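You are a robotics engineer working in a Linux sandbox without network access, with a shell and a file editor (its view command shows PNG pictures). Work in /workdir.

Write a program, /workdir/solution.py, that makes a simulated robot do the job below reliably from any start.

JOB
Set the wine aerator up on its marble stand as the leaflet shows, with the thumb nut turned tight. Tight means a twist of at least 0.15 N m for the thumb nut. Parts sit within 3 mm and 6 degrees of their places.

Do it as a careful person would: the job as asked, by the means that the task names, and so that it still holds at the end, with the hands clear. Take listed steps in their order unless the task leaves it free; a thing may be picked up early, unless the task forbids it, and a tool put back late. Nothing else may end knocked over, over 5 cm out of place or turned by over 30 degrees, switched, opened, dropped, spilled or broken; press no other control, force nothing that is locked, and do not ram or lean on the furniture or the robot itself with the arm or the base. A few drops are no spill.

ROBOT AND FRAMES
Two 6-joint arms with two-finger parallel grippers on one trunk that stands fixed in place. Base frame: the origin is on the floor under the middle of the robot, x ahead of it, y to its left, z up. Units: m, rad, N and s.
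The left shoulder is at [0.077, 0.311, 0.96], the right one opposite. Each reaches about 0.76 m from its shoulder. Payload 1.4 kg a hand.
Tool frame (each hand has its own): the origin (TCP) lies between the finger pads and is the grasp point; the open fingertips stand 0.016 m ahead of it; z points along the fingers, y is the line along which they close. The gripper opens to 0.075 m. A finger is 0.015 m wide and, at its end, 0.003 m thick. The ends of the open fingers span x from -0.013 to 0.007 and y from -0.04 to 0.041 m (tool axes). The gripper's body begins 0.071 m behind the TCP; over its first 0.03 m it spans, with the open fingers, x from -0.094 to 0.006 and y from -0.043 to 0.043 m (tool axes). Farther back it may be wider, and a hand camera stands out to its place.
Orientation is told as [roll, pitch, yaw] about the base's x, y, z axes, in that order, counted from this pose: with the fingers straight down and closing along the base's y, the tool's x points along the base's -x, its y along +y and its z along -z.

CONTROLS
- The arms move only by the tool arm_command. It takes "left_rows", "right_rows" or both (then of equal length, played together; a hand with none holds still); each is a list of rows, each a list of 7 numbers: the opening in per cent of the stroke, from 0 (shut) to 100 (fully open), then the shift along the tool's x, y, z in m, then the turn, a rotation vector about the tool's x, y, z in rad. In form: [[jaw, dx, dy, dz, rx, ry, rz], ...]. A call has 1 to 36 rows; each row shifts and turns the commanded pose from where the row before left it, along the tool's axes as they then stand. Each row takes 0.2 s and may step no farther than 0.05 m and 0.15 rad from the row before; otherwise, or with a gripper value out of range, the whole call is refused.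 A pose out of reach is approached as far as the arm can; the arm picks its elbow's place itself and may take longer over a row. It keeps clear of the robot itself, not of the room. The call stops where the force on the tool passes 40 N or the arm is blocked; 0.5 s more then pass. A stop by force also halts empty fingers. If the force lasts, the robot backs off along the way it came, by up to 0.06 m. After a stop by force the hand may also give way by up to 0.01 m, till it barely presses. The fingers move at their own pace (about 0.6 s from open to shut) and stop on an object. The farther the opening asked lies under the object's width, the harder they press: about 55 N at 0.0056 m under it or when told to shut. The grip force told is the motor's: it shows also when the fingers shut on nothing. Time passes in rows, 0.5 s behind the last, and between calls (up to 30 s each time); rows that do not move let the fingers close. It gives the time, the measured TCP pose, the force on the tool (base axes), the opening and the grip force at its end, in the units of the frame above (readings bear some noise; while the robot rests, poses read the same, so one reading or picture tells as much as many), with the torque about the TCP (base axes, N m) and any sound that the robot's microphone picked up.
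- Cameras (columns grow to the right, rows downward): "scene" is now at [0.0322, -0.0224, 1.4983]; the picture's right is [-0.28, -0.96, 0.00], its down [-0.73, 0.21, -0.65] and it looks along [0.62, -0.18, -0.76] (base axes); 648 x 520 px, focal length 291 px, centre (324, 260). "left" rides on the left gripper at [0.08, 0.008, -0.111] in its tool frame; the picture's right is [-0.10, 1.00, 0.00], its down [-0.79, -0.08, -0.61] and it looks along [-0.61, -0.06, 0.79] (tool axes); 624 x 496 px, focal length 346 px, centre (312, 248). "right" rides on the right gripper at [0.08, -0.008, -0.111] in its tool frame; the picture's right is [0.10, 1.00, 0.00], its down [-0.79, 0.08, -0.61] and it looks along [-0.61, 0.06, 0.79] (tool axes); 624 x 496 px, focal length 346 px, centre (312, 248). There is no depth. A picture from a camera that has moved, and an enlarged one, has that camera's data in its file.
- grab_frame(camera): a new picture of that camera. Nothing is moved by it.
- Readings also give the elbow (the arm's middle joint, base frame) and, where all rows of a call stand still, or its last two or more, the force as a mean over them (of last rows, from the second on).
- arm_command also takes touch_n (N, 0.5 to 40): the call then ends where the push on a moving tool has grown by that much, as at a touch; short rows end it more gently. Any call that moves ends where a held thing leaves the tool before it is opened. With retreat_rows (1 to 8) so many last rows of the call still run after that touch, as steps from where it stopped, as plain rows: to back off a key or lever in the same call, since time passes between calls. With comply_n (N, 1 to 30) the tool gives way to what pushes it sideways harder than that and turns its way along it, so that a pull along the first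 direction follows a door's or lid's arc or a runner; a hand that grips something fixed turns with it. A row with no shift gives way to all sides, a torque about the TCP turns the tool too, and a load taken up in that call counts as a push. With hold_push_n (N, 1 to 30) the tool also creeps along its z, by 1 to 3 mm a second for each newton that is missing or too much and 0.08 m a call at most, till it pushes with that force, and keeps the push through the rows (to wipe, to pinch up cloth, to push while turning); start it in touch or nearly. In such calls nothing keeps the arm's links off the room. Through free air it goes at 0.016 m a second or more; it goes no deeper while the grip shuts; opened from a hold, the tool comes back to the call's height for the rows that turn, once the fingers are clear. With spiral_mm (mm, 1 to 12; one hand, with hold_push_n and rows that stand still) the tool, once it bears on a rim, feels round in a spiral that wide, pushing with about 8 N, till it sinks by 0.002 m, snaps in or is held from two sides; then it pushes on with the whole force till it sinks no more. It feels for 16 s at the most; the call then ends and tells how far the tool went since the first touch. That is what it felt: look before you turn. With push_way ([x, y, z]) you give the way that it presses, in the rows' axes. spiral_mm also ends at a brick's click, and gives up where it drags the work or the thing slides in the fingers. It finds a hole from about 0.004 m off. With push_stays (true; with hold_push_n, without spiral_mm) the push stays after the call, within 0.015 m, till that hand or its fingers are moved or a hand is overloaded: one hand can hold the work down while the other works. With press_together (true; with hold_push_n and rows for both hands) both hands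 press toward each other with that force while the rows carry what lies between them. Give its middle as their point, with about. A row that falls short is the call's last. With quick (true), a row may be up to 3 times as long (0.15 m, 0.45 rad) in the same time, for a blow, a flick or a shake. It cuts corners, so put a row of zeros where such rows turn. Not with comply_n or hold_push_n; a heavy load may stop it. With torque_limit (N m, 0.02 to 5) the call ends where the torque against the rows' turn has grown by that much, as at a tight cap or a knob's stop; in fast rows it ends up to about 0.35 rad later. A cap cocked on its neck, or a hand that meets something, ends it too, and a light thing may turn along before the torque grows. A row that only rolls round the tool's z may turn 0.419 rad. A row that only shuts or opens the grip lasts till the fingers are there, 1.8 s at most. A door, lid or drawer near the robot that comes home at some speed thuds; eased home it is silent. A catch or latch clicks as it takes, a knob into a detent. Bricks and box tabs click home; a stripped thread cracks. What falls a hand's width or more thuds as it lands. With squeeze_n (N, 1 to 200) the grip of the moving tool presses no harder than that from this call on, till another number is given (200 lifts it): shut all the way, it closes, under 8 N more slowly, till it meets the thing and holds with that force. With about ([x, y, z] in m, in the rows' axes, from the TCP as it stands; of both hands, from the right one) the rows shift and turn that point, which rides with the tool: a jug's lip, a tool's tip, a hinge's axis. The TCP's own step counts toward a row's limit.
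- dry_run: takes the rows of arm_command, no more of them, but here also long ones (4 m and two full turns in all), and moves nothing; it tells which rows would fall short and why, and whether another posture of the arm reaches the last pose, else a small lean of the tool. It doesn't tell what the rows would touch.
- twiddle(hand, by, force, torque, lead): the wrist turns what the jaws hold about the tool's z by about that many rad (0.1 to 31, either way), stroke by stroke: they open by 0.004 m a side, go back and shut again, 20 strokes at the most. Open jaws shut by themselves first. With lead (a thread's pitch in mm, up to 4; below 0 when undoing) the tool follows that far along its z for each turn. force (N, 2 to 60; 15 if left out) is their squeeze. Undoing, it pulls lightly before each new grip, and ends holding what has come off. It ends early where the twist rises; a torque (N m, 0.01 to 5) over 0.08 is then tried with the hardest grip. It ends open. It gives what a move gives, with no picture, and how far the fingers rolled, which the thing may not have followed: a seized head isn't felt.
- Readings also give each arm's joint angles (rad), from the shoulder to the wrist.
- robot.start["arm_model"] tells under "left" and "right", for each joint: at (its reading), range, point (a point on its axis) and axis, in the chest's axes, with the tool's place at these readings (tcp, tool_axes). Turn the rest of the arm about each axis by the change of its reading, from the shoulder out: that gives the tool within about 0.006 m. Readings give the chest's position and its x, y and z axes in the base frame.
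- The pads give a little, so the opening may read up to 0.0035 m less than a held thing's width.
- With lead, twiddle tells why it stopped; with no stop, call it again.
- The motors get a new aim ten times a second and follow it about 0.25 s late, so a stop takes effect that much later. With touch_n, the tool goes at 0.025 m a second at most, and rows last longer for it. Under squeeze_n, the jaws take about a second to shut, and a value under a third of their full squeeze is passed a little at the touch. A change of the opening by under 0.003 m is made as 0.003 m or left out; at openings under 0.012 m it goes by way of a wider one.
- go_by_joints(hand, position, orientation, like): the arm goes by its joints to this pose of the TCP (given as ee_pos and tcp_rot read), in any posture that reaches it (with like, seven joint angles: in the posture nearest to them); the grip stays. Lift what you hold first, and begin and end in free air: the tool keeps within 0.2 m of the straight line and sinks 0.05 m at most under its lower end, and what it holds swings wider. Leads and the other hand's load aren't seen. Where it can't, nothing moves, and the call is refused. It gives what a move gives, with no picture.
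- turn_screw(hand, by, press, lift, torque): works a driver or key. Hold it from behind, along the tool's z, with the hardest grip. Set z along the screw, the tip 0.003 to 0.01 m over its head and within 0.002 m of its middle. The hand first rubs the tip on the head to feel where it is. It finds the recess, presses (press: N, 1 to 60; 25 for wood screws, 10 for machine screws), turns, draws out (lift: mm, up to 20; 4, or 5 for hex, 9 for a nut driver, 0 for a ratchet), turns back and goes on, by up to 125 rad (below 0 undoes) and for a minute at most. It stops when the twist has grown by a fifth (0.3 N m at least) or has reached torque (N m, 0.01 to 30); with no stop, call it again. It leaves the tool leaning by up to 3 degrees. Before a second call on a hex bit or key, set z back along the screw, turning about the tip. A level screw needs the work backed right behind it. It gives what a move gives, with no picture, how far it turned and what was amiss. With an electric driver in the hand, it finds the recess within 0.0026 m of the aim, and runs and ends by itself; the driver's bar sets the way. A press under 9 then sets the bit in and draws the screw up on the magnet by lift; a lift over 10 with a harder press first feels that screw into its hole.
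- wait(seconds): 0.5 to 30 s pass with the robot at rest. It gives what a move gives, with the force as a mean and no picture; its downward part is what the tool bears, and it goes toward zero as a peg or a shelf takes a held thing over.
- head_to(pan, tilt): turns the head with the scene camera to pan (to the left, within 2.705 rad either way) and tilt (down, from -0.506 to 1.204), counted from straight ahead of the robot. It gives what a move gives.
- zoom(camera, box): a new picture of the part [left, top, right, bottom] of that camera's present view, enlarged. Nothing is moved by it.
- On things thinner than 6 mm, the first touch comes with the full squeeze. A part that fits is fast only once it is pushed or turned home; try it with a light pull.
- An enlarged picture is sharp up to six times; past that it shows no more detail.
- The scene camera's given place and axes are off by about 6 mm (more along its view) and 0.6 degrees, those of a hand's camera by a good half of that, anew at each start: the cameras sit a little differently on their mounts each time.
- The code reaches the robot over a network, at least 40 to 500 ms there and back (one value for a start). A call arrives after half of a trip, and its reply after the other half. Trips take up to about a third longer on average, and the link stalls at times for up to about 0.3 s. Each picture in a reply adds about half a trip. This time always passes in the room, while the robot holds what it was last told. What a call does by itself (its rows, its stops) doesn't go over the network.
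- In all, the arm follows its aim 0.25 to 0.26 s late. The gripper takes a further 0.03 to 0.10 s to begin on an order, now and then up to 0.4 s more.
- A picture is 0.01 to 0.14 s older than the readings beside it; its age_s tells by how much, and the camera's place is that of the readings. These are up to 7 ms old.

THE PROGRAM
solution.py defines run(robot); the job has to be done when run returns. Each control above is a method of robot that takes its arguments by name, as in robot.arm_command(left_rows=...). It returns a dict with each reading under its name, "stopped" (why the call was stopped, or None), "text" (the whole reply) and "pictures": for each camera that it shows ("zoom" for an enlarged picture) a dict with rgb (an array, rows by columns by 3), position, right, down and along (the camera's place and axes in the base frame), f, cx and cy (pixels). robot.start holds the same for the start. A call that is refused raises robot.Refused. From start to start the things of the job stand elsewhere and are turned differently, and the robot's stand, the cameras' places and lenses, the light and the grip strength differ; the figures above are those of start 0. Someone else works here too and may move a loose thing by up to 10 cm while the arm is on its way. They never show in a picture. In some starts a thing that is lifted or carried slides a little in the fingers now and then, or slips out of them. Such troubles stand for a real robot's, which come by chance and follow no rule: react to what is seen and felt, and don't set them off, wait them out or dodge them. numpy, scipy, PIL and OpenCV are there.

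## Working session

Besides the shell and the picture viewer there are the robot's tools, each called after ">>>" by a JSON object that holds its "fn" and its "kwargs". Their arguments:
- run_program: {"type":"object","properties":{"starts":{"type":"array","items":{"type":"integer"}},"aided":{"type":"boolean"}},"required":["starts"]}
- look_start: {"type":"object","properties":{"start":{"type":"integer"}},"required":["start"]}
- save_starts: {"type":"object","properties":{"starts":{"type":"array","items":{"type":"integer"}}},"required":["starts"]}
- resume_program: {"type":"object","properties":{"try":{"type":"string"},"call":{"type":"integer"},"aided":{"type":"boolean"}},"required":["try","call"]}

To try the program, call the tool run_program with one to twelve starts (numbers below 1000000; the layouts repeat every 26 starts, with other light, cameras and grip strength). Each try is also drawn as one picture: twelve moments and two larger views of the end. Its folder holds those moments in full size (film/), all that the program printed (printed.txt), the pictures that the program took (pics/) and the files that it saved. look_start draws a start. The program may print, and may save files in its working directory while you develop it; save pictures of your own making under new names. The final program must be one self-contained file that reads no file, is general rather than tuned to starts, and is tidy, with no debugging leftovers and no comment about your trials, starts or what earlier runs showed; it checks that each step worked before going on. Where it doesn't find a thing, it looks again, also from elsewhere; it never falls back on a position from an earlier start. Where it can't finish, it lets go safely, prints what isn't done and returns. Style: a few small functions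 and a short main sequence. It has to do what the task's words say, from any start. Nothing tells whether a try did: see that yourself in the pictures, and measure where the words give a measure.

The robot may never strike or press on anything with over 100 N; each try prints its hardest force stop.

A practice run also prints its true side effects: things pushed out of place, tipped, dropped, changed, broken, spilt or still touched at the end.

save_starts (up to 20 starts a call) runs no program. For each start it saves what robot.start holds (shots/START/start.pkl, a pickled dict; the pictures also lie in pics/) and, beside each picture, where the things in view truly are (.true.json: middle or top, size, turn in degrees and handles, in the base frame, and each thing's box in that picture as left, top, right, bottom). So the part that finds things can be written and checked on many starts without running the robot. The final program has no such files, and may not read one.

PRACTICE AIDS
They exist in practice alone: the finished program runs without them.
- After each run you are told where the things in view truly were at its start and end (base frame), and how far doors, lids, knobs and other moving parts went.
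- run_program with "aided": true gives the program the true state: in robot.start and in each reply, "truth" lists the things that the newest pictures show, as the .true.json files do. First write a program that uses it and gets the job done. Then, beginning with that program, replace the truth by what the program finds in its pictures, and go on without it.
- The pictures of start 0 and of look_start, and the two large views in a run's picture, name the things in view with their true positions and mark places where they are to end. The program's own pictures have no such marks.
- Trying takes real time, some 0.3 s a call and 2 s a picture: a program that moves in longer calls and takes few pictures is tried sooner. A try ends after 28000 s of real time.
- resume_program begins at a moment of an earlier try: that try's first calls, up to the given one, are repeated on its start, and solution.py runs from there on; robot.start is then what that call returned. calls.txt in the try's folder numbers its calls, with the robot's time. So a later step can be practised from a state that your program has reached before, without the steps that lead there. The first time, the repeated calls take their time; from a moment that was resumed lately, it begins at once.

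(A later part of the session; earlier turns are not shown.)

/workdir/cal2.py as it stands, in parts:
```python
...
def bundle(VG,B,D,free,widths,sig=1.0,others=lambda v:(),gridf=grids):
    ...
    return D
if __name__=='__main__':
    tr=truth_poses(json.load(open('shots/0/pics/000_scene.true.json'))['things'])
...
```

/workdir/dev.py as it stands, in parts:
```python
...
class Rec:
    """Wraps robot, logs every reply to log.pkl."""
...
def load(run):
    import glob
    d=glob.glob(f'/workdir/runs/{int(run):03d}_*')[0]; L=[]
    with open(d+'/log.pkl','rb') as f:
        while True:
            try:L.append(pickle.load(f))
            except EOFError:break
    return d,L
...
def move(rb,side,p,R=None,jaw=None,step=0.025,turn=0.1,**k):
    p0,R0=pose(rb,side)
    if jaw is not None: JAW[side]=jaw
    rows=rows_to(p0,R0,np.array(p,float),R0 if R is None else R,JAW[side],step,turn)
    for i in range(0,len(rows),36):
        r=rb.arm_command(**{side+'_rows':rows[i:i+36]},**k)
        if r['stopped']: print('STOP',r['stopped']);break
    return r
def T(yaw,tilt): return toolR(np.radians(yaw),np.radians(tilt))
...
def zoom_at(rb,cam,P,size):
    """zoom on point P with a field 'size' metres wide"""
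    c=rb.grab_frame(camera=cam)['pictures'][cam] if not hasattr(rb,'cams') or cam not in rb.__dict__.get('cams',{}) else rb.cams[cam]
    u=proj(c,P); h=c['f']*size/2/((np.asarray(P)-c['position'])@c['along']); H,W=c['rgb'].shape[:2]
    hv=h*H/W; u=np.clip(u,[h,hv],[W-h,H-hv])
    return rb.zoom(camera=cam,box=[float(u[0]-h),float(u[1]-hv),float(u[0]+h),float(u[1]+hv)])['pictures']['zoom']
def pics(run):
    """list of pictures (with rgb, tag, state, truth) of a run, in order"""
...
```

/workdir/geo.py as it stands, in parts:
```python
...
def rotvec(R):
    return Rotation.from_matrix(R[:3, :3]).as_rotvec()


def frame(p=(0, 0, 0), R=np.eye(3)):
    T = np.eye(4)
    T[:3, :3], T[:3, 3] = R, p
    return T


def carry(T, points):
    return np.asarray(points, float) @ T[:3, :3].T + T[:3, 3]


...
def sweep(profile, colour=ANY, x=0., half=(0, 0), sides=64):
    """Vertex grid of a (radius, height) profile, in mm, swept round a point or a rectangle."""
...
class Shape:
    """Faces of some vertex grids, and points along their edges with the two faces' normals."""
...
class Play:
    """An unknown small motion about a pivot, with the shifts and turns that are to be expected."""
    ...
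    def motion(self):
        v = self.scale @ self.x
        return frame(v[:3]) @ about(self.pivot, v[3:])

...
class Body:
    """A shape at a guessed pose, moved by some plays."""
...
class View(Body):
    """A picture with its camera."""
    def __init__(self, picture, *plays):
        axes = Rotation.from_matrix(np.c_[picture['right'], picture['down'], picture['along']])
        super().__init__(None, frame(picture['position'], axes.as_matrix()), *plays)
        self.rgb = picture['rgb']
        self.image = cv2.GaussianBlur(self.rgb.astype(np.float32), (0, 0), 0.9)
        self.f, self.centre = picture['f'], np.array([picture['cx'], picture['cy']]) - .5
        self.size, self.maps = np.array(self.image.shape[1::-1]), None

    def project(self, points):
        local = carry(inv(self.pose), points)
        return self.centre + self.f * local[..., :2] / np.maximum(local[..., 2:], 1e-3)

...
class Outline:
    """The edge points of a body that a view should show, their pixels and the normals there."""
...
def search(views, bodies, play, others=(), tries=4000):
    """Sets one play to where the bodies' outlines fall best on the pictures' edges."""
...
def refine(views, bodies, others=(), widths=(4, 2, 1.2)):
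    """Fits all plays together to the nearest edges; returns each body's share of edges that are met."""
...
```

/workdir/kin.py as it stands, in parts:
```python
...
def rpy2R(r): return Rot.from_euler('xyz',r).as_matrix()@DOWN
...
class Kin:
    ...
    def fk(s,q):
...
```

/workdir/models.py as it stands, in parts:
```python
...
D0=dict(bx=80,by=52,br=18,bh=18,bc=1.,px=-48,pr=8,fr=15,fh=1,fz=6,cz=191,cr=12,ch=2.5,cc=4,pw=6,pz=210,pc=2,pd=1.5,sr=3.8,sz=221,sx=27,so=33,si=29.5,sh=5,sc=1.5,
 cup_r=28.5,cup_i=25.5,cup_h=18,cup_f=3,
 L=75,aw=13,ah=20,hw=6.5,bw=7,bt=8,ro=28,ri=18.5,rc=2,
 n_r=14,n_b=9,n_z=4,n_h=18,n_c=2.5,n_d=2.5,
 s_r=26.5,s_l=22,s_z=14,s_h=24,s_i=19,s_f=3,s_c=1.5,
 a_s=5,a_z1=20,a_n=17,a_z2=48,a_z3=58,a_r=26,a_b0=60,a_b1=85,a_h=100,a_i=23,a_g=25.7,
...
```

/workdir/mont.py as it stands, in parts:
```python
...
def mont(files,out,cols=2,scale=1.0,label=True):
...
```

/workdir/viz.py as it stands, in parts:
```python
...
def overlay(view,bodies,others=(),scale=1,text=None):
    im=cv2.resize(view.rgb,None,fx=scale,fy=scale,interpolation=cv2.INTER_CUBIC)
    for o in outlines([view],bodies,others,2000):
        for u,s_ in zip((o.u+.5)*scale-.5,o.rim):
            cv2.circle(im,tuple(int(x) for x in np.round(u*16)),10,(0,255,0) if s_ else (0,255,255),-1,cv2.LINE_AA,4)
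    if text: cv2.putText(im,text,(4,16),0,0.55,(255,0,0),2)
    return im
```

View /workdir/tmp/a.png

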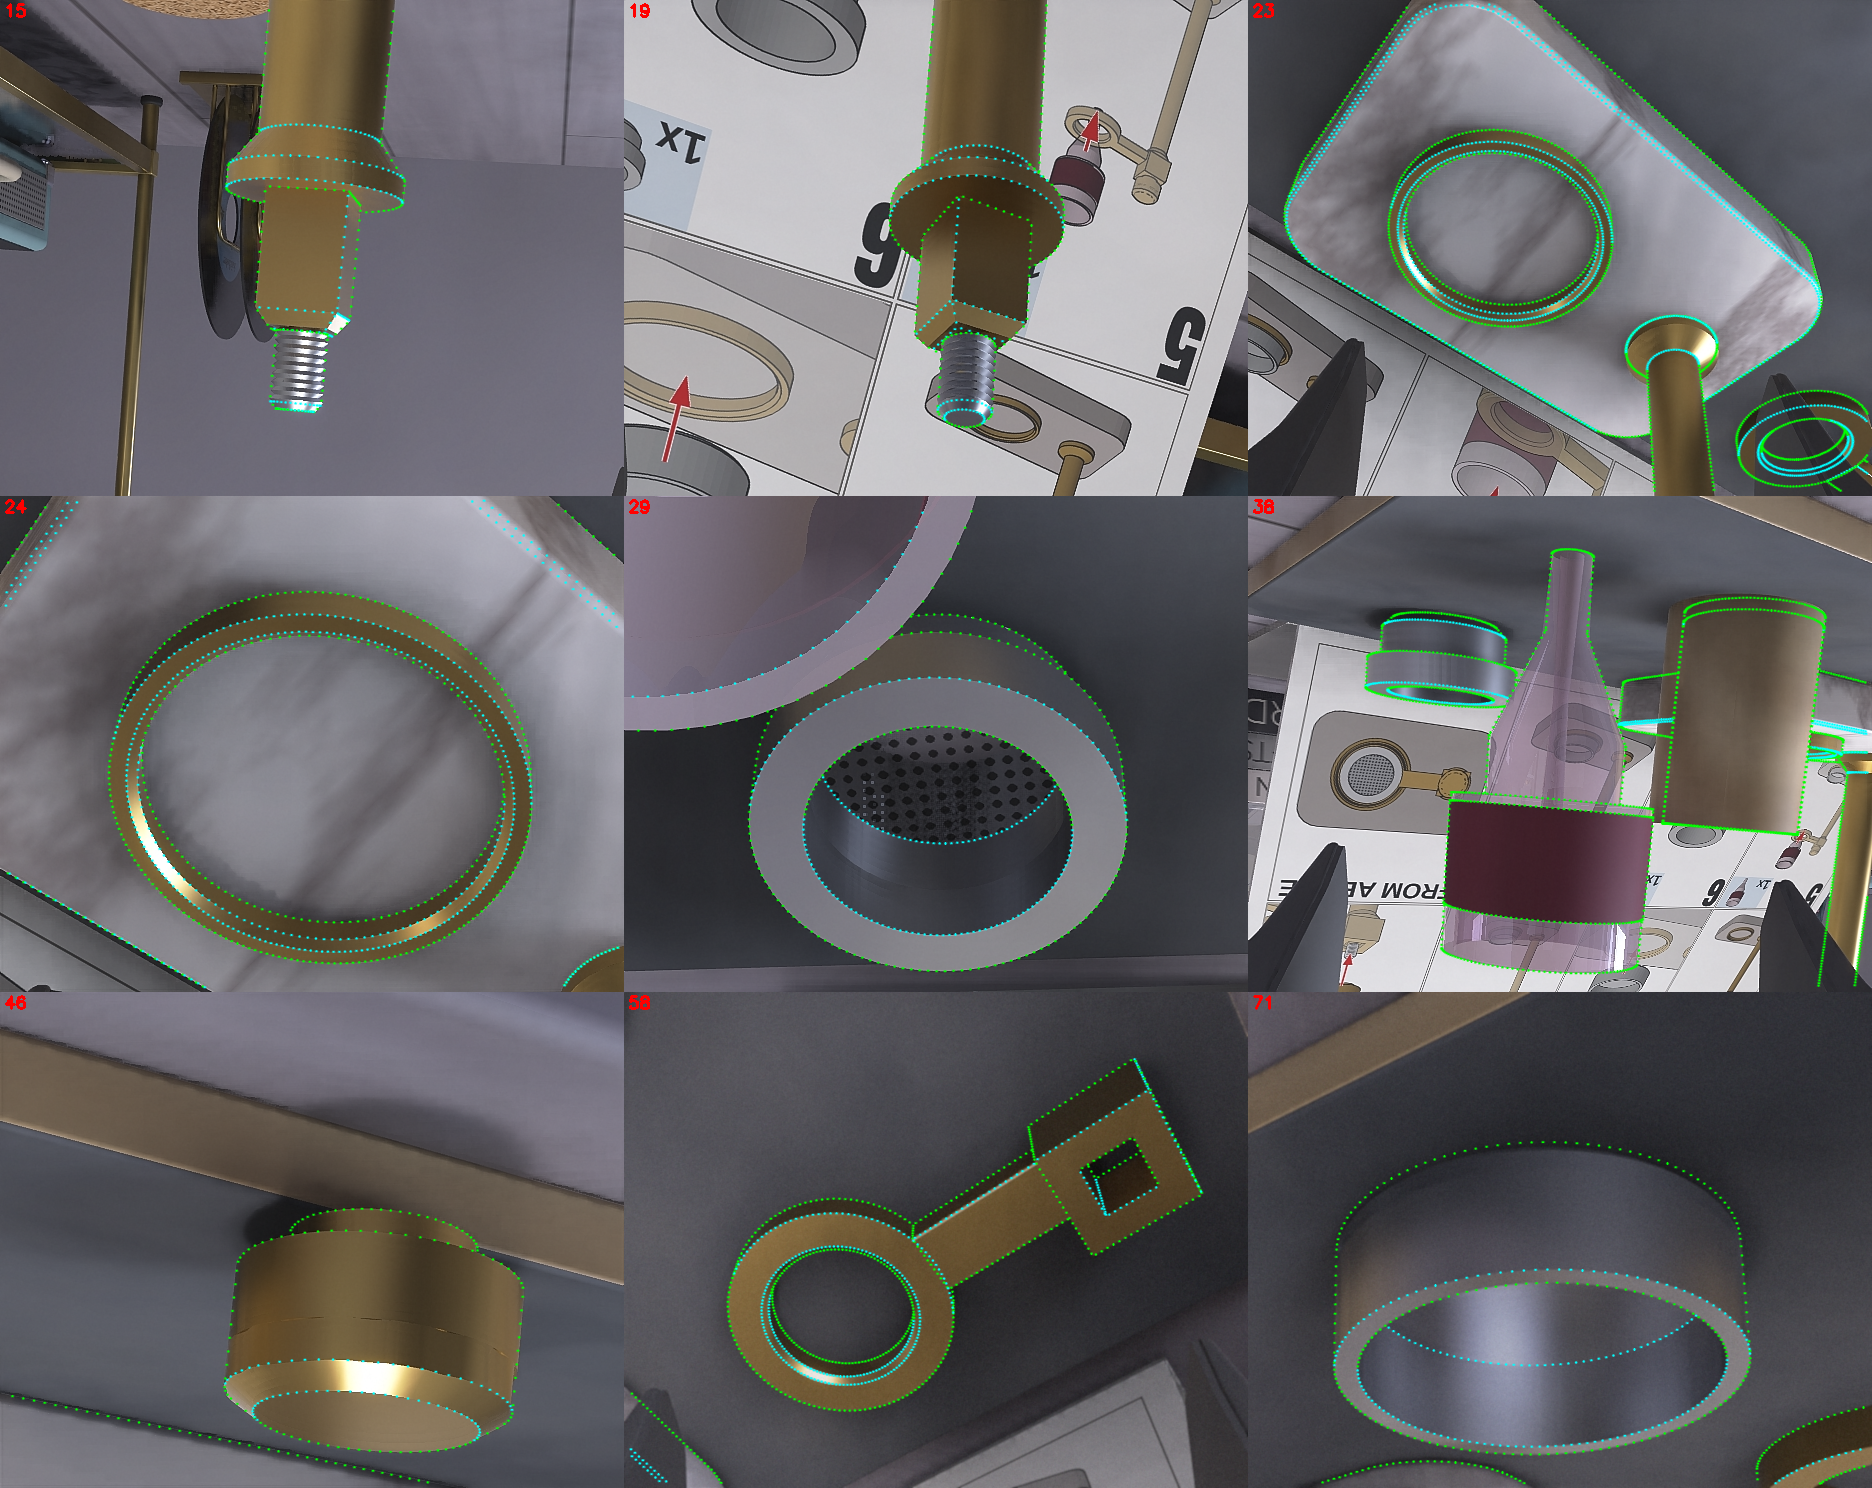

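>>> {"fn": "run_program", "kwargs": {"starts": [0], "aided": true}}

```text
start 0: the program ran to its end; ended at 46 s after 42 calls; force stops 0; side effects: none; picture: runs/006_start0/film.png
truly, at the start (base frame, m): marble aerator stand middle [0.508, -0.005, 0.88], turned -90.0 degrees; drip cup middle [0.413, 0.125, 0.778], turned -90.0 degrees; ring arm middle [0.518, 0.17, 0.779], turned -90.0 degrees; wine aerator middle [0.417, -0.202, 0.819], turned 158.0 degrees; sediment sieve middle [0.519, -0.187, 0.781], turned 6.0 degrees; thumb nut middle [0.372, -0.006, 0.778], turned 147.0 degrees
truly, at the end (base frame, m): marble aerator stand middle [0.508, -0.005, 0.88], turned -90.0 degrees; drip cup middle [0.413, 0.125, 0.778], turned -90.0 degrees; ring arm middle [0.518, 0.17, 0.779], turned -90.0 degrees; wine aerator middle [0.417, -0.202, 0.819], turned 158.0 degrees; thumb nut middle [0.372, -0.006, 0.778], turned 147.0 degrees; black work board middle [0.468, 0.0, 0.796], turned -90.0 degrees; aerator leaflet middle [0.678, -0.01, 0.893], turned -90.0 degrees
truly, parts that move: middle table drawer slides from 0 (shut) to 330 (open) mm: 0 at the start, 0 to 0 on the way, 0 at the end
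left 100 0.0749
left 70 0.053
left 40 0.03
left 15 0.011
left 0 0.0
right 100 0.0749
right 70 0.053
right 40 0.03
right 15 0.011
right 0 0.0
```

```bash
cd /workdir
python3 - <<'EOF'
import re
s=open('models.py').read()
new='''D0=dict(bx=80,by=52,br=20,bh=20,bc=1.5,px=-50,pr=9,fr=16,fh=0.01,fz=8,cz=190,cr=13,ch=3,cc=5,pw=6,pz=209.6,pc=2.7,pd=2,sr=3.85,sz=221,sx=25,so=33.5,si=29.25,sh=5,sc=1.5,
 cup_r=28.5,cup_i=25.5,cup_h=18,cup_f=3.5,
 L=75,aw=13,ah=20,hw=6.25,bw=8,bt=8,ro=28,ri=18.2,rc=1.5,
 n_r=14,n_b=9,n_z=4,n_h=18,n_c=2,n_d=3,
 s_r=26.5,s_l=22.2,s_z=14,s_h=24,s_i=19,s_f=3,s_c=2,
 a_s=5.2,a_z1=18,a_n=17.5,a_z2=45,a_z3=60,a_r=26.3,a_b0=62,a_b1=88,a_h=100,a_i=23,a_g=26,
 h_r=22.5,h_i=18.5,h_h=63)
'''
s=re.sub(r'D0=dict\(.*?h_h=63\)\n',new,s,flags=re.S);open('models.py','w').write(s)
from dev import *; from mont import mont
P=pics(6)
print([(c['id'],c['cam'],c['tag']) for c in P])
sel=[c for c in P if c['tag'] in('right100','right40','right0')]+[c for c in P if c['tag']=='cross'][:3]
mont([sel[i]['file'] for i in (0,2,4,1,3,5,6,7,8)],'tmp/a.png',3,0.9)
EOF
```

```text
[(0, 'scene', ''), (0, 'right', ''), (0, 'left', ''), (6, 'left', 'left100'), (7, 'left', 'left100'), (9, 'left', 'left70'), (10, 'left', 'left70'), (13, 'left', 'left40'), (14, 'left', 'left40'), (16, 'left', 'left15'), (17, 'left', 'left15'), (19, 'left', 'left0'), (20, 'left', 'left0'), (24, 'right', 'right100'), (25, 'right', 'right100'), (28, 'right', 'right70'), (29, 'right', 'right70'), (31, 'right', 'right40'), (32, 'right', 'right40'), (35, 'right', 'right15'), (36, 'right', 'right15'), (38, 'right', 'right0'), (39, 'right', 'right0'), (45, 'right', 'cross'), (47, 'right', 'cross'), (48, 'left', 'cross'), (49, 'scene', 'cross')]
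```

View /workdir/tmp/a.png

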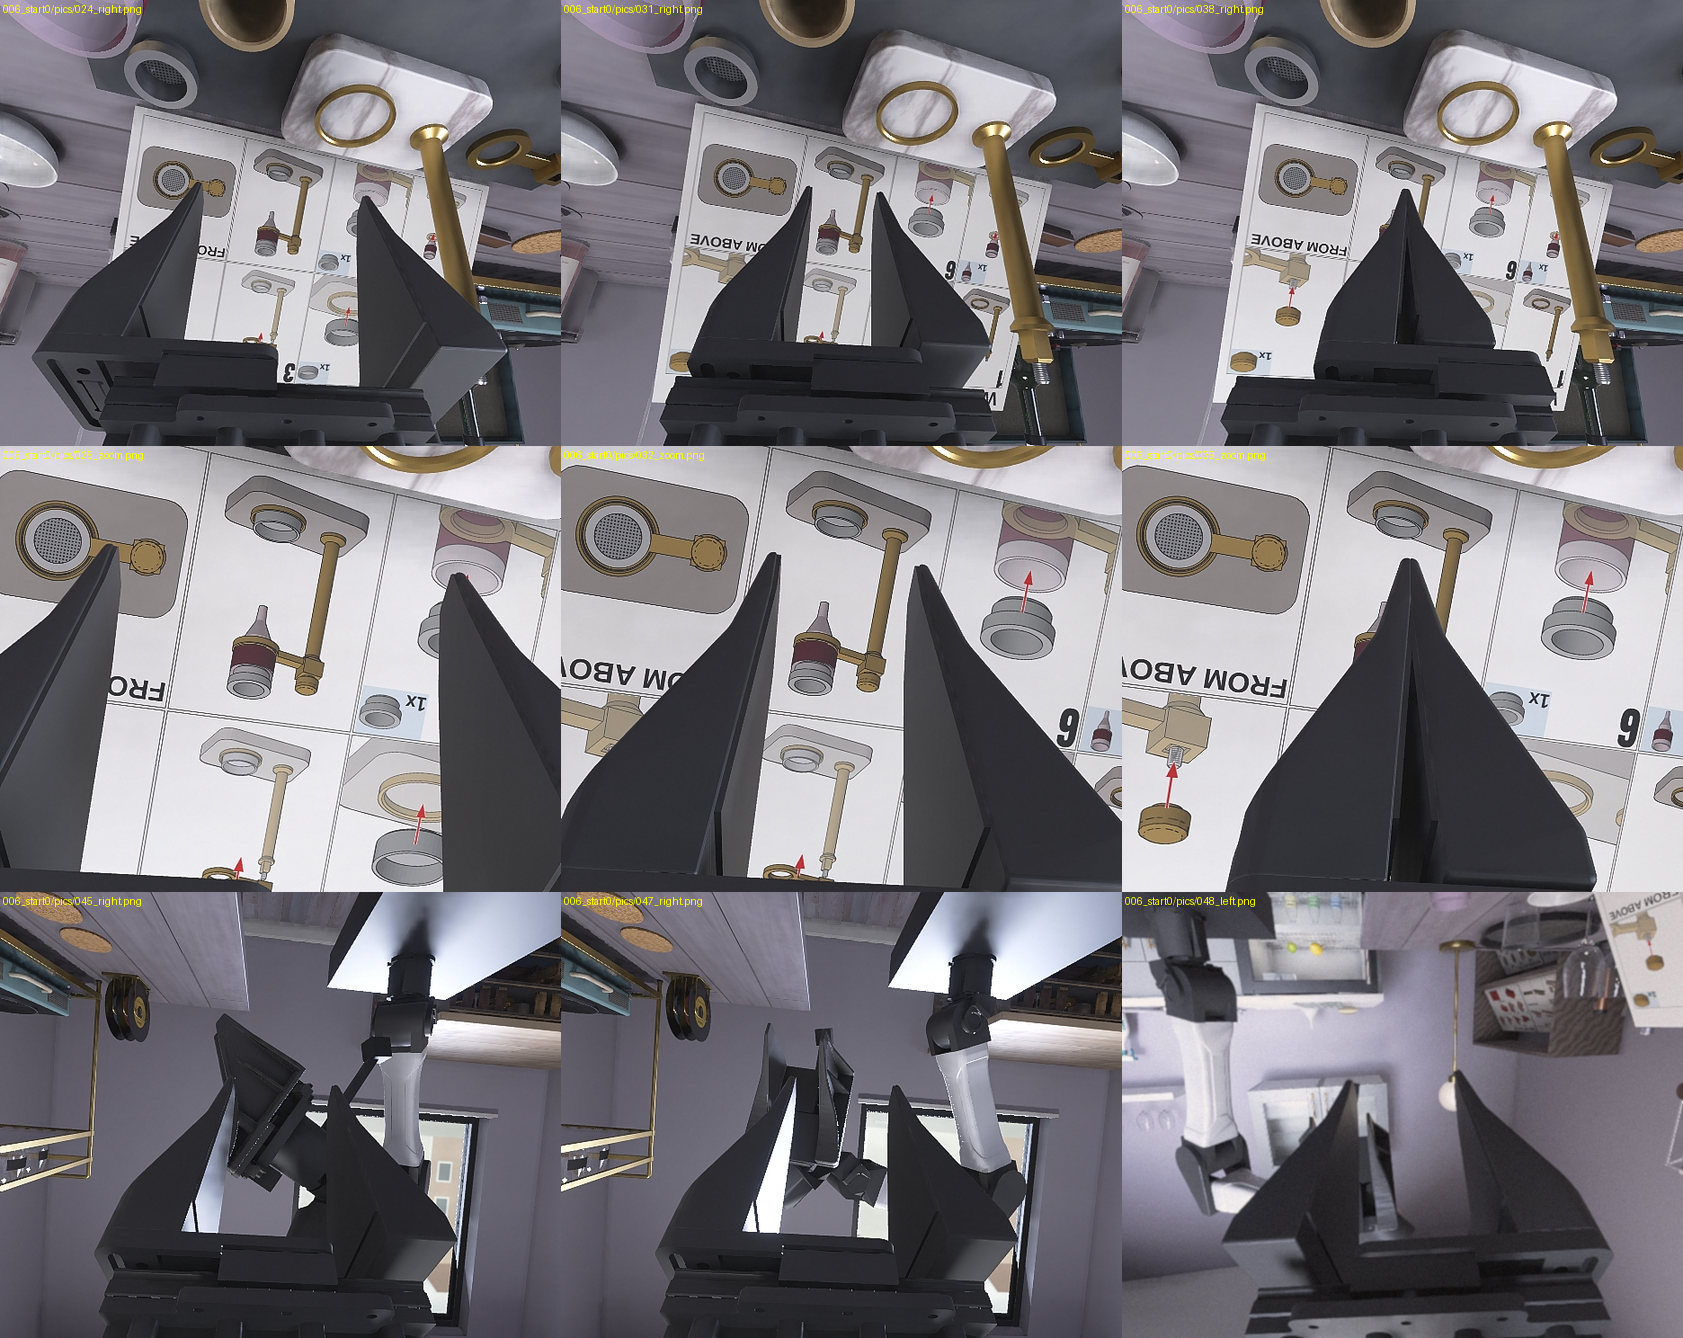

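```bash
cd /workdir; cat >> dev.py <<'EOF'
def camto(rb,side,target,dist,yaw,tilt,off=0.25,**k):
    R=T(yaw,tilt); cam=np.array([0.08,0,-0.111]); a=0.657-off
    d=R@np.array([-np.sin(a),0,np.cos(a)])
    return move(rb,side,np.array(target)-d*dist-R@cam,R,**k)
EOF
cat > solution.py <<'EOF'
import sys; sys.path.insert(0,'/workdir')
from dev import *
def run(robot):
    rb=Rec(robot)
    move(rb,'right',[0.3,-0.2,1.05],T(60,45))
    move(rb,'left',[0.35,0.1,1.0],T(0,45),jaw=50)
    camto(rb,'right',[0.32,0.1,1.03],0.27,90,72,off=0.35)
    zoom_at(rb,'right',[0.33,0.1,1.03],0.16)
    move(rb,'left',[0.35,0.1,1.0],T(-70,60),jaw=50)
    zoom_at(rb,'right',[0.34,0.12,1.02],0.18)
    move(rb,'left',[0.35,0.1,1.0],T(-75,15),jaw=50)
    zoom_at(rb,'right',[0.34,0.1,1.04],0.2)
EOF
```

```text
(no output)
```

>>> {"fn": "run_program", "kwargs": {"starts": [0], "aided": true}}

```text
start 0: the program ran to its end; ended at 19 s after 11 calls; force stops 0; side effects: none; picture: runs/007_start0/film.png
truly, at the start (base frame, m): marble aerator stand middle [0.508, -0.005, 0.88], turned -90.0 degrees; drip cup middle [0.413, 0.125, 0.778], turned -90.0 degrees; ring arm middle [0.518, 0.17, 0.779], turned -90.0 degrees; wine aerator middle [0.417, -0.202, 0.819], turned 158.0 degrees; sediment sieve middle [0.519, -0.187, 0.781], turned 6.0 degrees; thumb nut middle [0.372, -0.006, 0.778], turned 147.0 degrees
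truly, at the end (base frame, m): marble aerator stand middle [0.508, -0.005, 0.88], turned -90.0 degrees; drip cup middle [0.413, 0.125, 0.778], turned -90.0 degrees; ring arm middle [0.518, 0.17, 0.779], turned -90.0 degrees; wine aerator middle [0.417, -0.202, 0.819], turned 158.0 degrees; sediment sieve middle [0.519, -0.187, 0.781], turned 6.0 degrees; thumb nut middle [0.372, -0.006, 0.778], turned 147.0 degrees; black work board middle [0.468, 0.0, 0.796], turned -90.0 degrees; aerator leaflet middle [0.678, -0.01, 0.893], turned -90.0 degrees; middle table drawer middle [0.563, 0.0, 0.639], slid to 0.0 (shut 0.0, open 0.33)
truly, parts that move: middle table drawer slides from 0 (shut) to 330 (open) mm: 0 at the start, 0 to 0 on the way, 0 at the end
```

```bash
cd /workdir; python3 - <<'EOF'
from dev import *; from mont import mont; from geo import *
import glob
r=max(int(d.split('/')[-1][:3]) for d in glob.glob('runs/*'))
P=[c for c in pics(r) if 'zoom' in c['file']]
print(r,[c['id'] for c in P])
ims=[]
for c in P:
    v=View(c);st=c['state'];Tl=frame(st['left_ee_pos'],rpy2R(st['left_tcp_rot']))
    im=np.clip((c['rgb']/255.)**0.6*255,0,255).astype(np.uint8).copy()
    if c is P[0]:
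      for x in range(-100,21,20):
        for z in range(-80,21,20):
            u=v.project(carry(Tl,[x/1000,-0.019,z/1000]));cv2.circle(im,tuple(int(a) for a in u),2,(255,0,0) if x or z else (0,255,0),-1)
    ims.append(im)
mont(ims,'tmp/a.png',3,1)
EOF
```

```text
7 [6, 10, 13]
```

View /workdir/tmp/a.png

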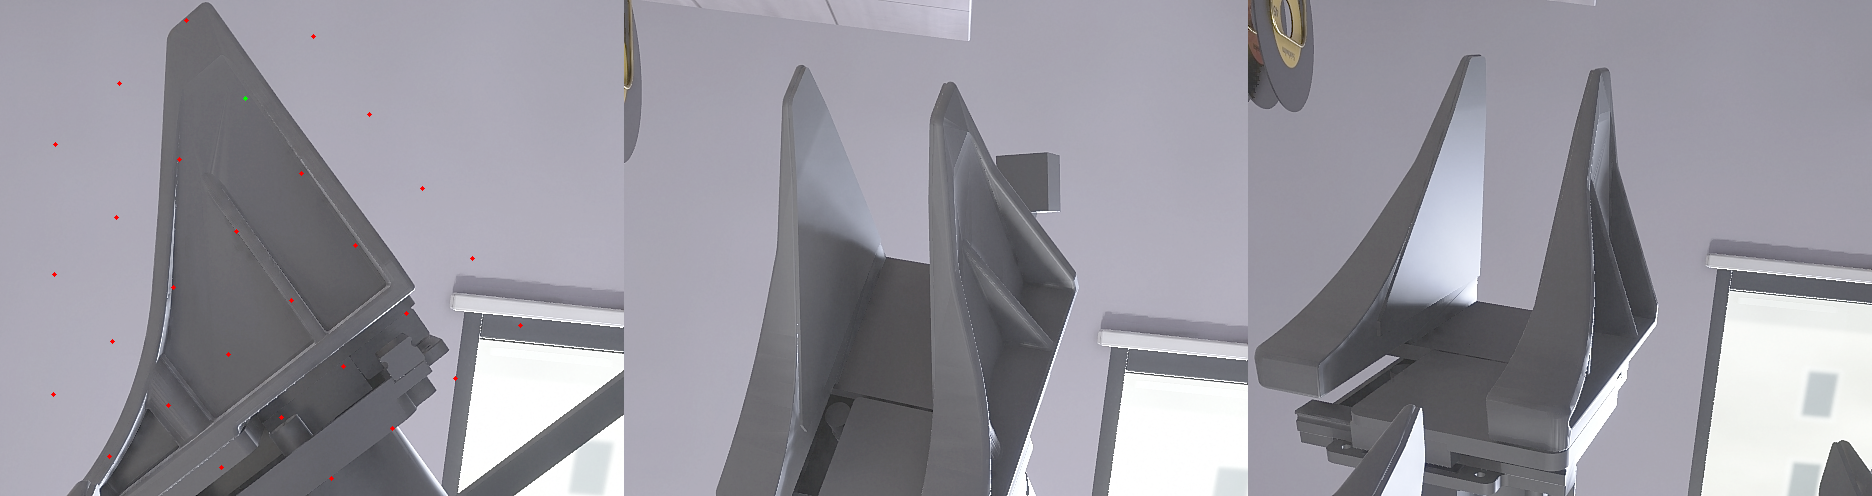

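```bash
cd /workdir; cat > cal3.py <<'EOF'
from cal2 import *
ZS=[-64,-56,-38,-20,-4,13,16]
F0={}
for i,(xmin,xmax,t,y) in enumerate([(-92,6,27,2),(-78,6,26,2),(-53,6,18,1.3),(-37,6,10.5,.8),(-24,6,5.5,.2),(-10,6,2.8,0),(-7,5,2,0)]):
    F0.update({f'n{i}':xmin,f'x{i}':xmax,f't{i}':t,f'y{i}':y,f'u{i}':t*.8})
F0['tip']=16
def fgrids(name,d):
    s=1 if name[0]=='p' else -1
    V=np.array([[(d[f'x{i}'],s*d[f'y{i}'],z),(d[f'x{i}'],s*d[f't{i}'],z),(d[f'n{i}'],s*d[f'u{i}'],z),(d[f'n{i}'],s*d[f'y{i}'],z)][::s] for i,z in enumerate(ZS[:-2]+[d['tip']-3,d['tip']])]).swapaxes(0,1)/1000
    return [(V,ANY)]
def tool(st,side): return frame(st[side+'_ee_pos'],rpy2R(st[side+'_tcp_rot']))
def intool(c,st,side):
    Ti=inv(tool(st,side));c=dict(c);c['position']=carry(Ti,c['position'])
    for k in('right','down','along'):c[k]=Ti[:3,:3]@c[k]
    return c
if __name__=='__main__':
    items=[];PL={}
    for s in range(13):
        st=pickle.load(open(f'shots/{s}/start.pkl','rb'))
        for side in('left','right'):
            c=intool(st['pictures'][side],st,side)
            PL[s,side]=Play(c['position'],0.0025,0.004);items.append((c,st[side+'_finger_gap'],PL[s,side]))
    for c in pics(6):
        if c['tag'][:4] in('left','righ'): items.append((intool(c,c['state'],c['cam']),c['state'][c['cam']+'_finger_gap'],PL[0,c['cam']]))
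    cross=[]
    for c in pics(7):
        if 'zoom' in c['file']:
            cross.append(Play([0,0,0],0.008,0.04));items.append((intool(c,c['state'],'left'),c['state']['left_finger_gap'],cross[-1]))
    # one view per finger, shifted so that each finger sits at y=0
    box=Shape(sweep([(45,-100),(45,-60)],ANY,-44,(6,40),4))
    def shifted(c,dy):
        c=dict(c);c['position']=c['position']-[0,dy,0];return c
    sh={n:Shape(*fgrids(n,F0)) for n in 'pm'}
    V=[];Bs=[]
    for c,gap,pl in items:
        v=View(c,pl);bs=[Body(sh['p'],frame([0,gap/2,0])),Body(sh['m'],frame([0,-gap/2,0]))]
        if not pl.x.any():
            search([v],bs,pl,[Body(box,frame())]);refine([v],bs,[Body(box,frame())])
        V.append(v);Bs.append(bs)
    import cal2
    B={'p':Body(sh['p'],frame()),'m':Body(sh['m'],frame())}
    # patch outlines so that the two finger bodies are posed per view
    def outl(views,bodies,others,most):
        v=views[0];i=V.index(v);out=[]
        for b,bb in zip(bodies,Bs[i]): bb.shape=b.shape
        for b,o in zip(bodies,[Outline(v,bb,[*Bs[i],Body(box,frame())],300) for bb in Bs[i]]):
            if len(o.u)>5: o.body=b;out.append(o)
        return out
    cal2.outlines=outl
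    D=bundle(V,B,F0,[k for k in F0 if k not in('y5','y6')],(3,3,2,2,1.5,1.2,1,1),gridf=fgrids)
    for k,pl in PL.items(): print(k,(pl.scale@pl.x*[1e3,1e3,1e3,57,57,57]).round(1),end=';')
    print(np.mean([pl.scale@pl.x for pl in PL.values()],0)*1000,np.std([pl.scale@pl.x for pl in PL.values()],0)*1000)
    pickle.dump(D,open('tmp/cal3.pkl','wb'))
    mont([overlay(V[i],Bs[i],[Body(box,frame())]) for i in (2,37,41,45,46,47)],'tmp/a.png',3,1)
EOF
time python3 cal3.py
```

```text
3 15092 0.72
3 15141 0.769
2 14952 0.797
2 14789 0.8
1.5 14880 0.803
1.2 14846 0.798
1 14860 0.799
1 14856 0.798
n0=-91.97(1.00), x0=5.29(0.69), t0=24.88(0.61), y0=0.41(0.47), u0=21.60(1.00), n1=-77.84(0.79), x1=6.60(0.29), t1=25.13(0.14), y1=3.39(0.06), u1=21.60(0.95), n2=-52.05(0.48), x2=6.35(0.27), t2=18.00(0.13), y2=2.37(0.05), u2=18.16(0.29), n3=-35.70(0.32), x3=6.36(0.27), t3=10.25(0.11), y3=1.30(0.04), u3=10.43(0.21), n4=-21.27(0.32), x4=6.09(0.28), t4=5.92(0.09), y4=0.26(0.04), u4=5.91(0.20), n5=-7.84(0.32), x5=6.10(0.29), t5=3.43(0.10), u5=3.32(0.21), n6=-4.36(0.43), x6=6.06(0.28), t6=2.66(0.11), u6=2.82(0.31), tip=14.07(0.21)
(0, 'left') [-3.9 -2.   5.  -0.2 -0.1  0.2];(0, 'right') [ 1.4 -0.9 -0.5 -0.1 -0.   0.2];(1, 'left') [-1.  -0.3 -1.6  0.1  0.1 -0.1];(1, 'right') [-3.8 -1.5  3.4  0.1 -0.   0.1];(2, 'left') [-4.7 -0.5 -0.7 -0.1 -0.1  0. ];(2, 'right') [ 1.   0.5 -2.4  0.1 -0.1 -0.1];(3, 'left') [ 1.6 -0.6  1.  -0.2  0.   0. ];(3, 'right') [ 0.3 -1.1 -7.3 -0.1 -0.1  0.1];(4, 'left') [ 1.7  0.8  1.7  0.1  0.1 -0. ];(4, 'right') [-3.3  0.4  3.7  0.1  0.  -0. ];(5, 'left') [-5.7 -2.6  3.8 -0.  -0.1  0.1];(5, 'right') [ 5.   2.6 -0.7 -0.   0.  -0.1];(6, 'left') [-2.2 -0.6 -6.1  0.1 -0.1 -0.1];(6, 'right') [ 3.1 -3.3 -4.1  0.  -0.   0.1];(7, 'left') [ 4.3  0.7 -4.7  0.1  0.  -0. ];(7, 'right')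 [ 3.9  0.8 -5.5 -0.3 -0.1  0.1];(8, 'left') [ 0.8 -1.  -1.6  0.2  0.1 -0.1];(8, 'right') [-0.1  3.  -5.3 -0.  -0.1 -0. ];(9, 'left') [ 0.1 -0.2 -2.5  0.3 -0.  -0.1];(9, 'right') [ 0.8  0.3  3.5  0.3 -0.1 -0.1];(10, 'left') [-2.6 -1.1  5.5  0.2  0.1 -0.1];(10, 'right') [-4.5 -0.   1.9  0.1  0.   0. ];(11, 'left') [ 1.4  1.5 -3.8 -0.1  0.  -0. ];(11, 'right') [ 2.8 -2.3 -2.3 -0.1 -0.1  0.1];(12, 'left') [ 1.8  0.8 -2.8  0.2 -0.1 -0.1];(12, 'right') [-0.5  0.9 -0.1  0.   0.1  0. ];[-0.0828 -0.2151 -0.8594  0.3959 -0.1666  0.1945] [2.9011 1.4524 3.562  2.4948 1.3843 1.6401]
real	0m15.925s
user	0m18.702s
sys	0m1.665s
```

View /workdir/tmp/a.png

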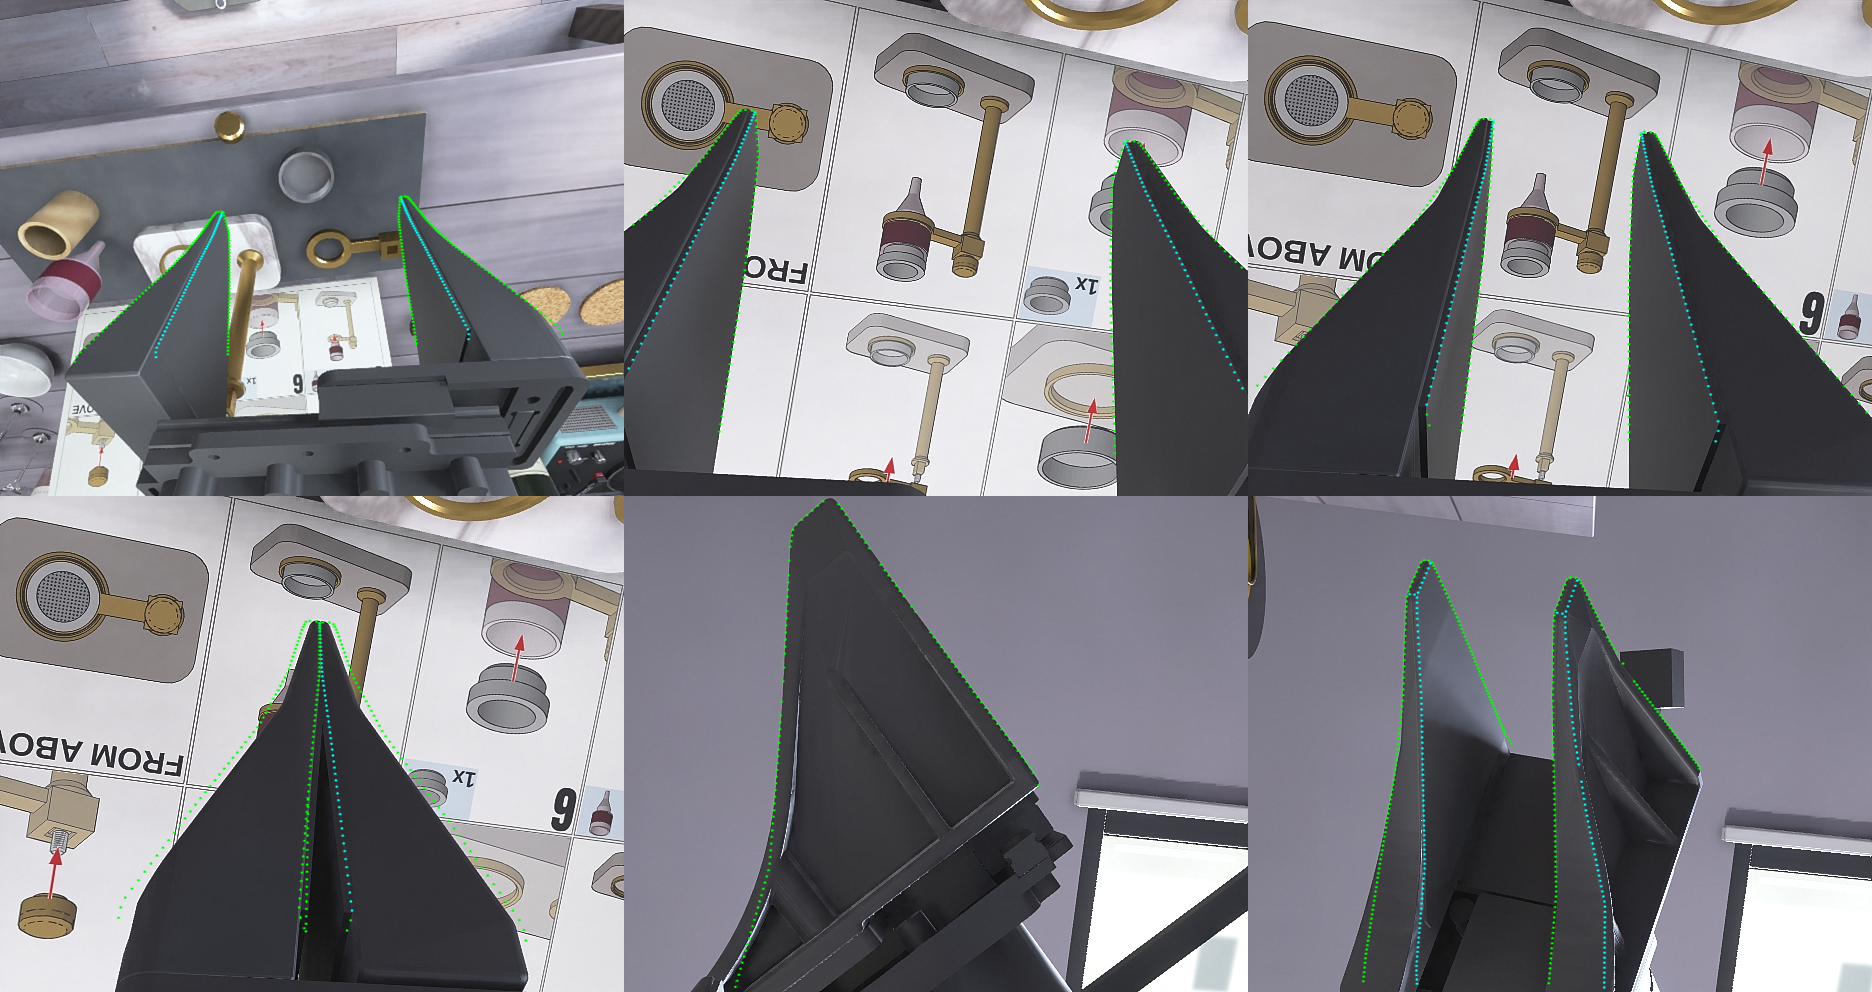

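```bash
cd /workdir
cat > cal4.py <<'EOF'
from dev import *; from geo import *
D,G,poses=pickle.load(open('tmp/cal2.pkl','rb'))
st0=pickle.load(open('shots/0/start.pkl','rb'))
mount={'left':np.array([-3.9,-2,5.86])/1000,'right':np.array([1.4,-.9,.36])/1000}
for side in('left','right'):
    K=Kin(st0,side);A=[];Y=[]
    for g,pl in G:
        c=g[0]
        if c['cam']!=side:continue
        st=c['state'];Tr=frame(st[side+'_ee_pos'],rpy2R(st[side+'_tcp_rot']))
        Tt=pl.motion()@Tr@frame(-mount[side])
        e=np.r_[Tt[:3,3]-Tr[:3,3],rotvec(Tt@inv(Tr))]
        q=np.array(st[side+'_joint angles'])[[0,1,3,4,5,6]];p,R,J,_=K.fk(q)
        print(c['id'],q.round(2),(e*[1e3,1e3,1e3,57.3,57.3,57.3]).round(1),'fk-read',((p-Tr[:3,3])*1000).round(1),'joint eq',np.degrees(np.linalg.solve(J,e)).round(1))
        A.append(np.c_[J*0.03,np.r_[np.eye(3),np.zeros((3,3))]*0.008,np.r_[R,np.zeros((3,3))]*0.005,np.r_[np.zeros((3,3)),R]*0.005]);Y.append(e)
    W=np.array([1e3,1e3,1e3,300,300,300])
    for cols,name in((6,'joints'),(9,'joints+base'),(15,'all')):
        a=np.concatenate([x[:,:cols]*W[:,None] for x in A]);y=np.concatenate([x*W for x in Y])
        x=np.linalg.solve(a.T@a+np.eye(cols),a.T@y);r=(y-a@x).reshape(-1,6)/W*[1e3,1e3,1e3,57.3,57.3,57.3]
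        print(name,np.degrees(x[:6]*.03).round(2),(x[6:9]*8).round(1),(x[9:12]*5).round(1),'rms',r.std(0).round(2))
    print(r.round(1))
EOF
python3 cal4.py
```

```text
52 [ 0.52  0.16  1.71  0.4   1.56 -0.  ] [  1.5   6.4 -11.    0.8   3.    1. ] fk-read [ 0.3 -0.   0.1] joint eq [-1.   1.8 -1.5  2.7 -0.5  0.6]
57 [ 0.28  0.86  0.95  1.24  1.54 -0.24] [-0.6  3.1 -0.4  0.5  2.7  1.5] fk-read [ 0.2 -0.1  0.1] joint eq [-0.5  3.4 -5.8  5.  -0.2  1. ]
61 [0.31 0.31 2.14 0.05 1.65 0.1 ] [-0.5  5.8 -7.9  0.1  2.9  1.3] fk-read [ 0.1 -0.3  0.5] joint eq [-1.   1.9 -2.1  3.  -0.4  0.7]
66 [ 0.46  0.56  1.55  0.94  1.57 -0.05] [ 1.2  7.8 -0.2  1.2  2.6  1.8] fk-read [-0.1 -0.2 -0.1] joint eq [-1.2  2.2 -3.2  3.9 -0.1  0.6]
70 [ 0.43  0.12  2.43 -0.05  1.51 -0.07] [-0.1  6.1 -8.   0.7  3.   1.2] fk-read [-0.3 -0.3 -0.3] joint eq [-1.2  2.1 -1.7  2.6 -0.6  0.4]
joints [-0.9   1.82 -2.06  3.06 -0.26  0.7 ] [] [] rms [2.05 2.19 2.7  0.1  0.13 0.15]
joints+base [-0.41 -0.63  0.97  2.53 -0.08  1.13] [12.7 -1.4 -1.9] [] rms [0.91 0.92 0.33 0.12 0.09 0.15]
all [-0.42 -0.5   0.69  2.74 -0.19  1.09] [11.6 -1.6 -4. ] [-1.2  0.9 -1.6] rms [0.57 0.95 0.38 0.12 0.08 0.15]
[[-0.7 -0.8 -0.5  0.2  0.1 -0.1]
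 [-0.4 -1.3 -0.  -0.2 -0.2  0. ]
 [ 0.4  0.8 -0.2 -0.   0.  -0. ]
 [ 0.8  1.3  0.7  0.1 -0.   0.3]
 [ 0.1 -0.  -0.   0.1 -0.  -0.1]]
10 [ 0.64  0.35  1.47  0.45  1.52 -0.03] [-0.1 -2.7 -4.8 -1.2  0.8  1.1] fk-read [-0.3  0.1  0. ] joint eq [-0.4  0.7 -0.7  1.4 -0.8 -1.4]
14 [ 0.41  0.44  1.45  0.42  0.83 -0.56] [-0.9 -1.  -2.7 -0.6  0.5  0.9] fk-read [-0.1  0.2  0.1] joint eq [-0.1  0.7 -1.1  1.9 -0.5 -1.3]
18 [0.71 0.79 0.6  1.18 1.76 0.29] [ 0.1 -3.3 -4.1 -1.1  1.1  1.1] fk-read [-0.2  0.5 -0.1] joint eq [-0.4  1.3 -1.9  1.8 -0.7 -1.3]
22 [ 0.58  0.8   1.    1.09  1.57 -0.02] [-0.6 -3.5 -2.  -0.4  1.1  0.9] fk-read [-0.1  0.2  0.1] joint eq [-0.4  0.7 -0.9  1.3 -0.6 -1.2]
28 [0.28 0.6  1.42 0.9  1.67 0.44] [-1.8 -1.5 -1.   0.4  1.1  1.1] fk-read [-0.5 -0.5 -0.2] joint eq [-0.4  0.5 -0.6  1.  -1.  -1.3]
33 [ 0.42 -0.13  2.56 -0.03  1.86  0.3 ] [-0.9 -3.  -3.2 -0.4  1.   1.2] fk-read [-0.4 -0.2  0. ] joint eq [-1.   0.4 -0.   0.3 -1.5 -1.7]
36 [-0.04 -0.2   2.97 -0.63  1.08 -0.29] [ 0.7 -0.2 -2.6  0.1  0.5  1. ] fk-read [-0.2 -0.4  0. ] joint eq [-0.7  1.4 -0.6  0.2 -1.5 -1. ]
42 [0.76 0.55 1.64 0.69 1.59 0.05] [ 0.9 -6.5 -2.6 -0.8  0.9  0.7] fk-read [-0.2  0.1 -0.5] joint eq [-0.8  0.4 -0.1  0.8 -0.4 -1.4]
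45 [ 0.95  0.24  2.42 -0.26  2.    0.44] [ 1.3 -6.  -5.4 -1.7  0.5  1.3] fk-read [0.1 0.2 0.2] joint eq [-0.9  0.6  0.3 -0.  -1.1 -2.2]
joints [-0.43  0.53 -0.43  1.04 -0.77 -1.27] [] [] rms [0.97 1.68 0.74 0.33 0.2  0.17]
joints+base [ 0.16  0.01  0.31  0.84 -0.5  -0.82] [ 4.7 -2.5 -0. ] [] rms [0.81 0.73 0.93 0.32 0.12 0.16]
all [ 0.12 -0.03  0.35  0.9  -0.5  -0.83] [ 4.2 -2.3  0.9] [-0.  -0.1  1.3] rms [0.78 0.62 0.89 0.32 0.12 0.16]
[[-0.7  0.1 -0.4 -0.3  0.1  0.1]
 [-1.   0.2  0.6 -0.3 -0.  -0.1]
 [-0.3  0.3 -0.7 -0.2  0.1 -0. ]
 [ 0.2  0.1 -0.  -0.1 -0.1 -0.1]
 [-0.2  0.9  1.   0.5 -0.1  0. ]
 [-0.6  0.2  0.8  0.3 -0.1  0.1]
 [ 0.3  0.1  1.1  0.4 -0.3  0.1]
 [ 1.8 -1.5 -0.7 -0.2 -0.2 -0.4]
 [ 0.6 -0.5 -1.6 -0.4 -0.2  0.2]]
```

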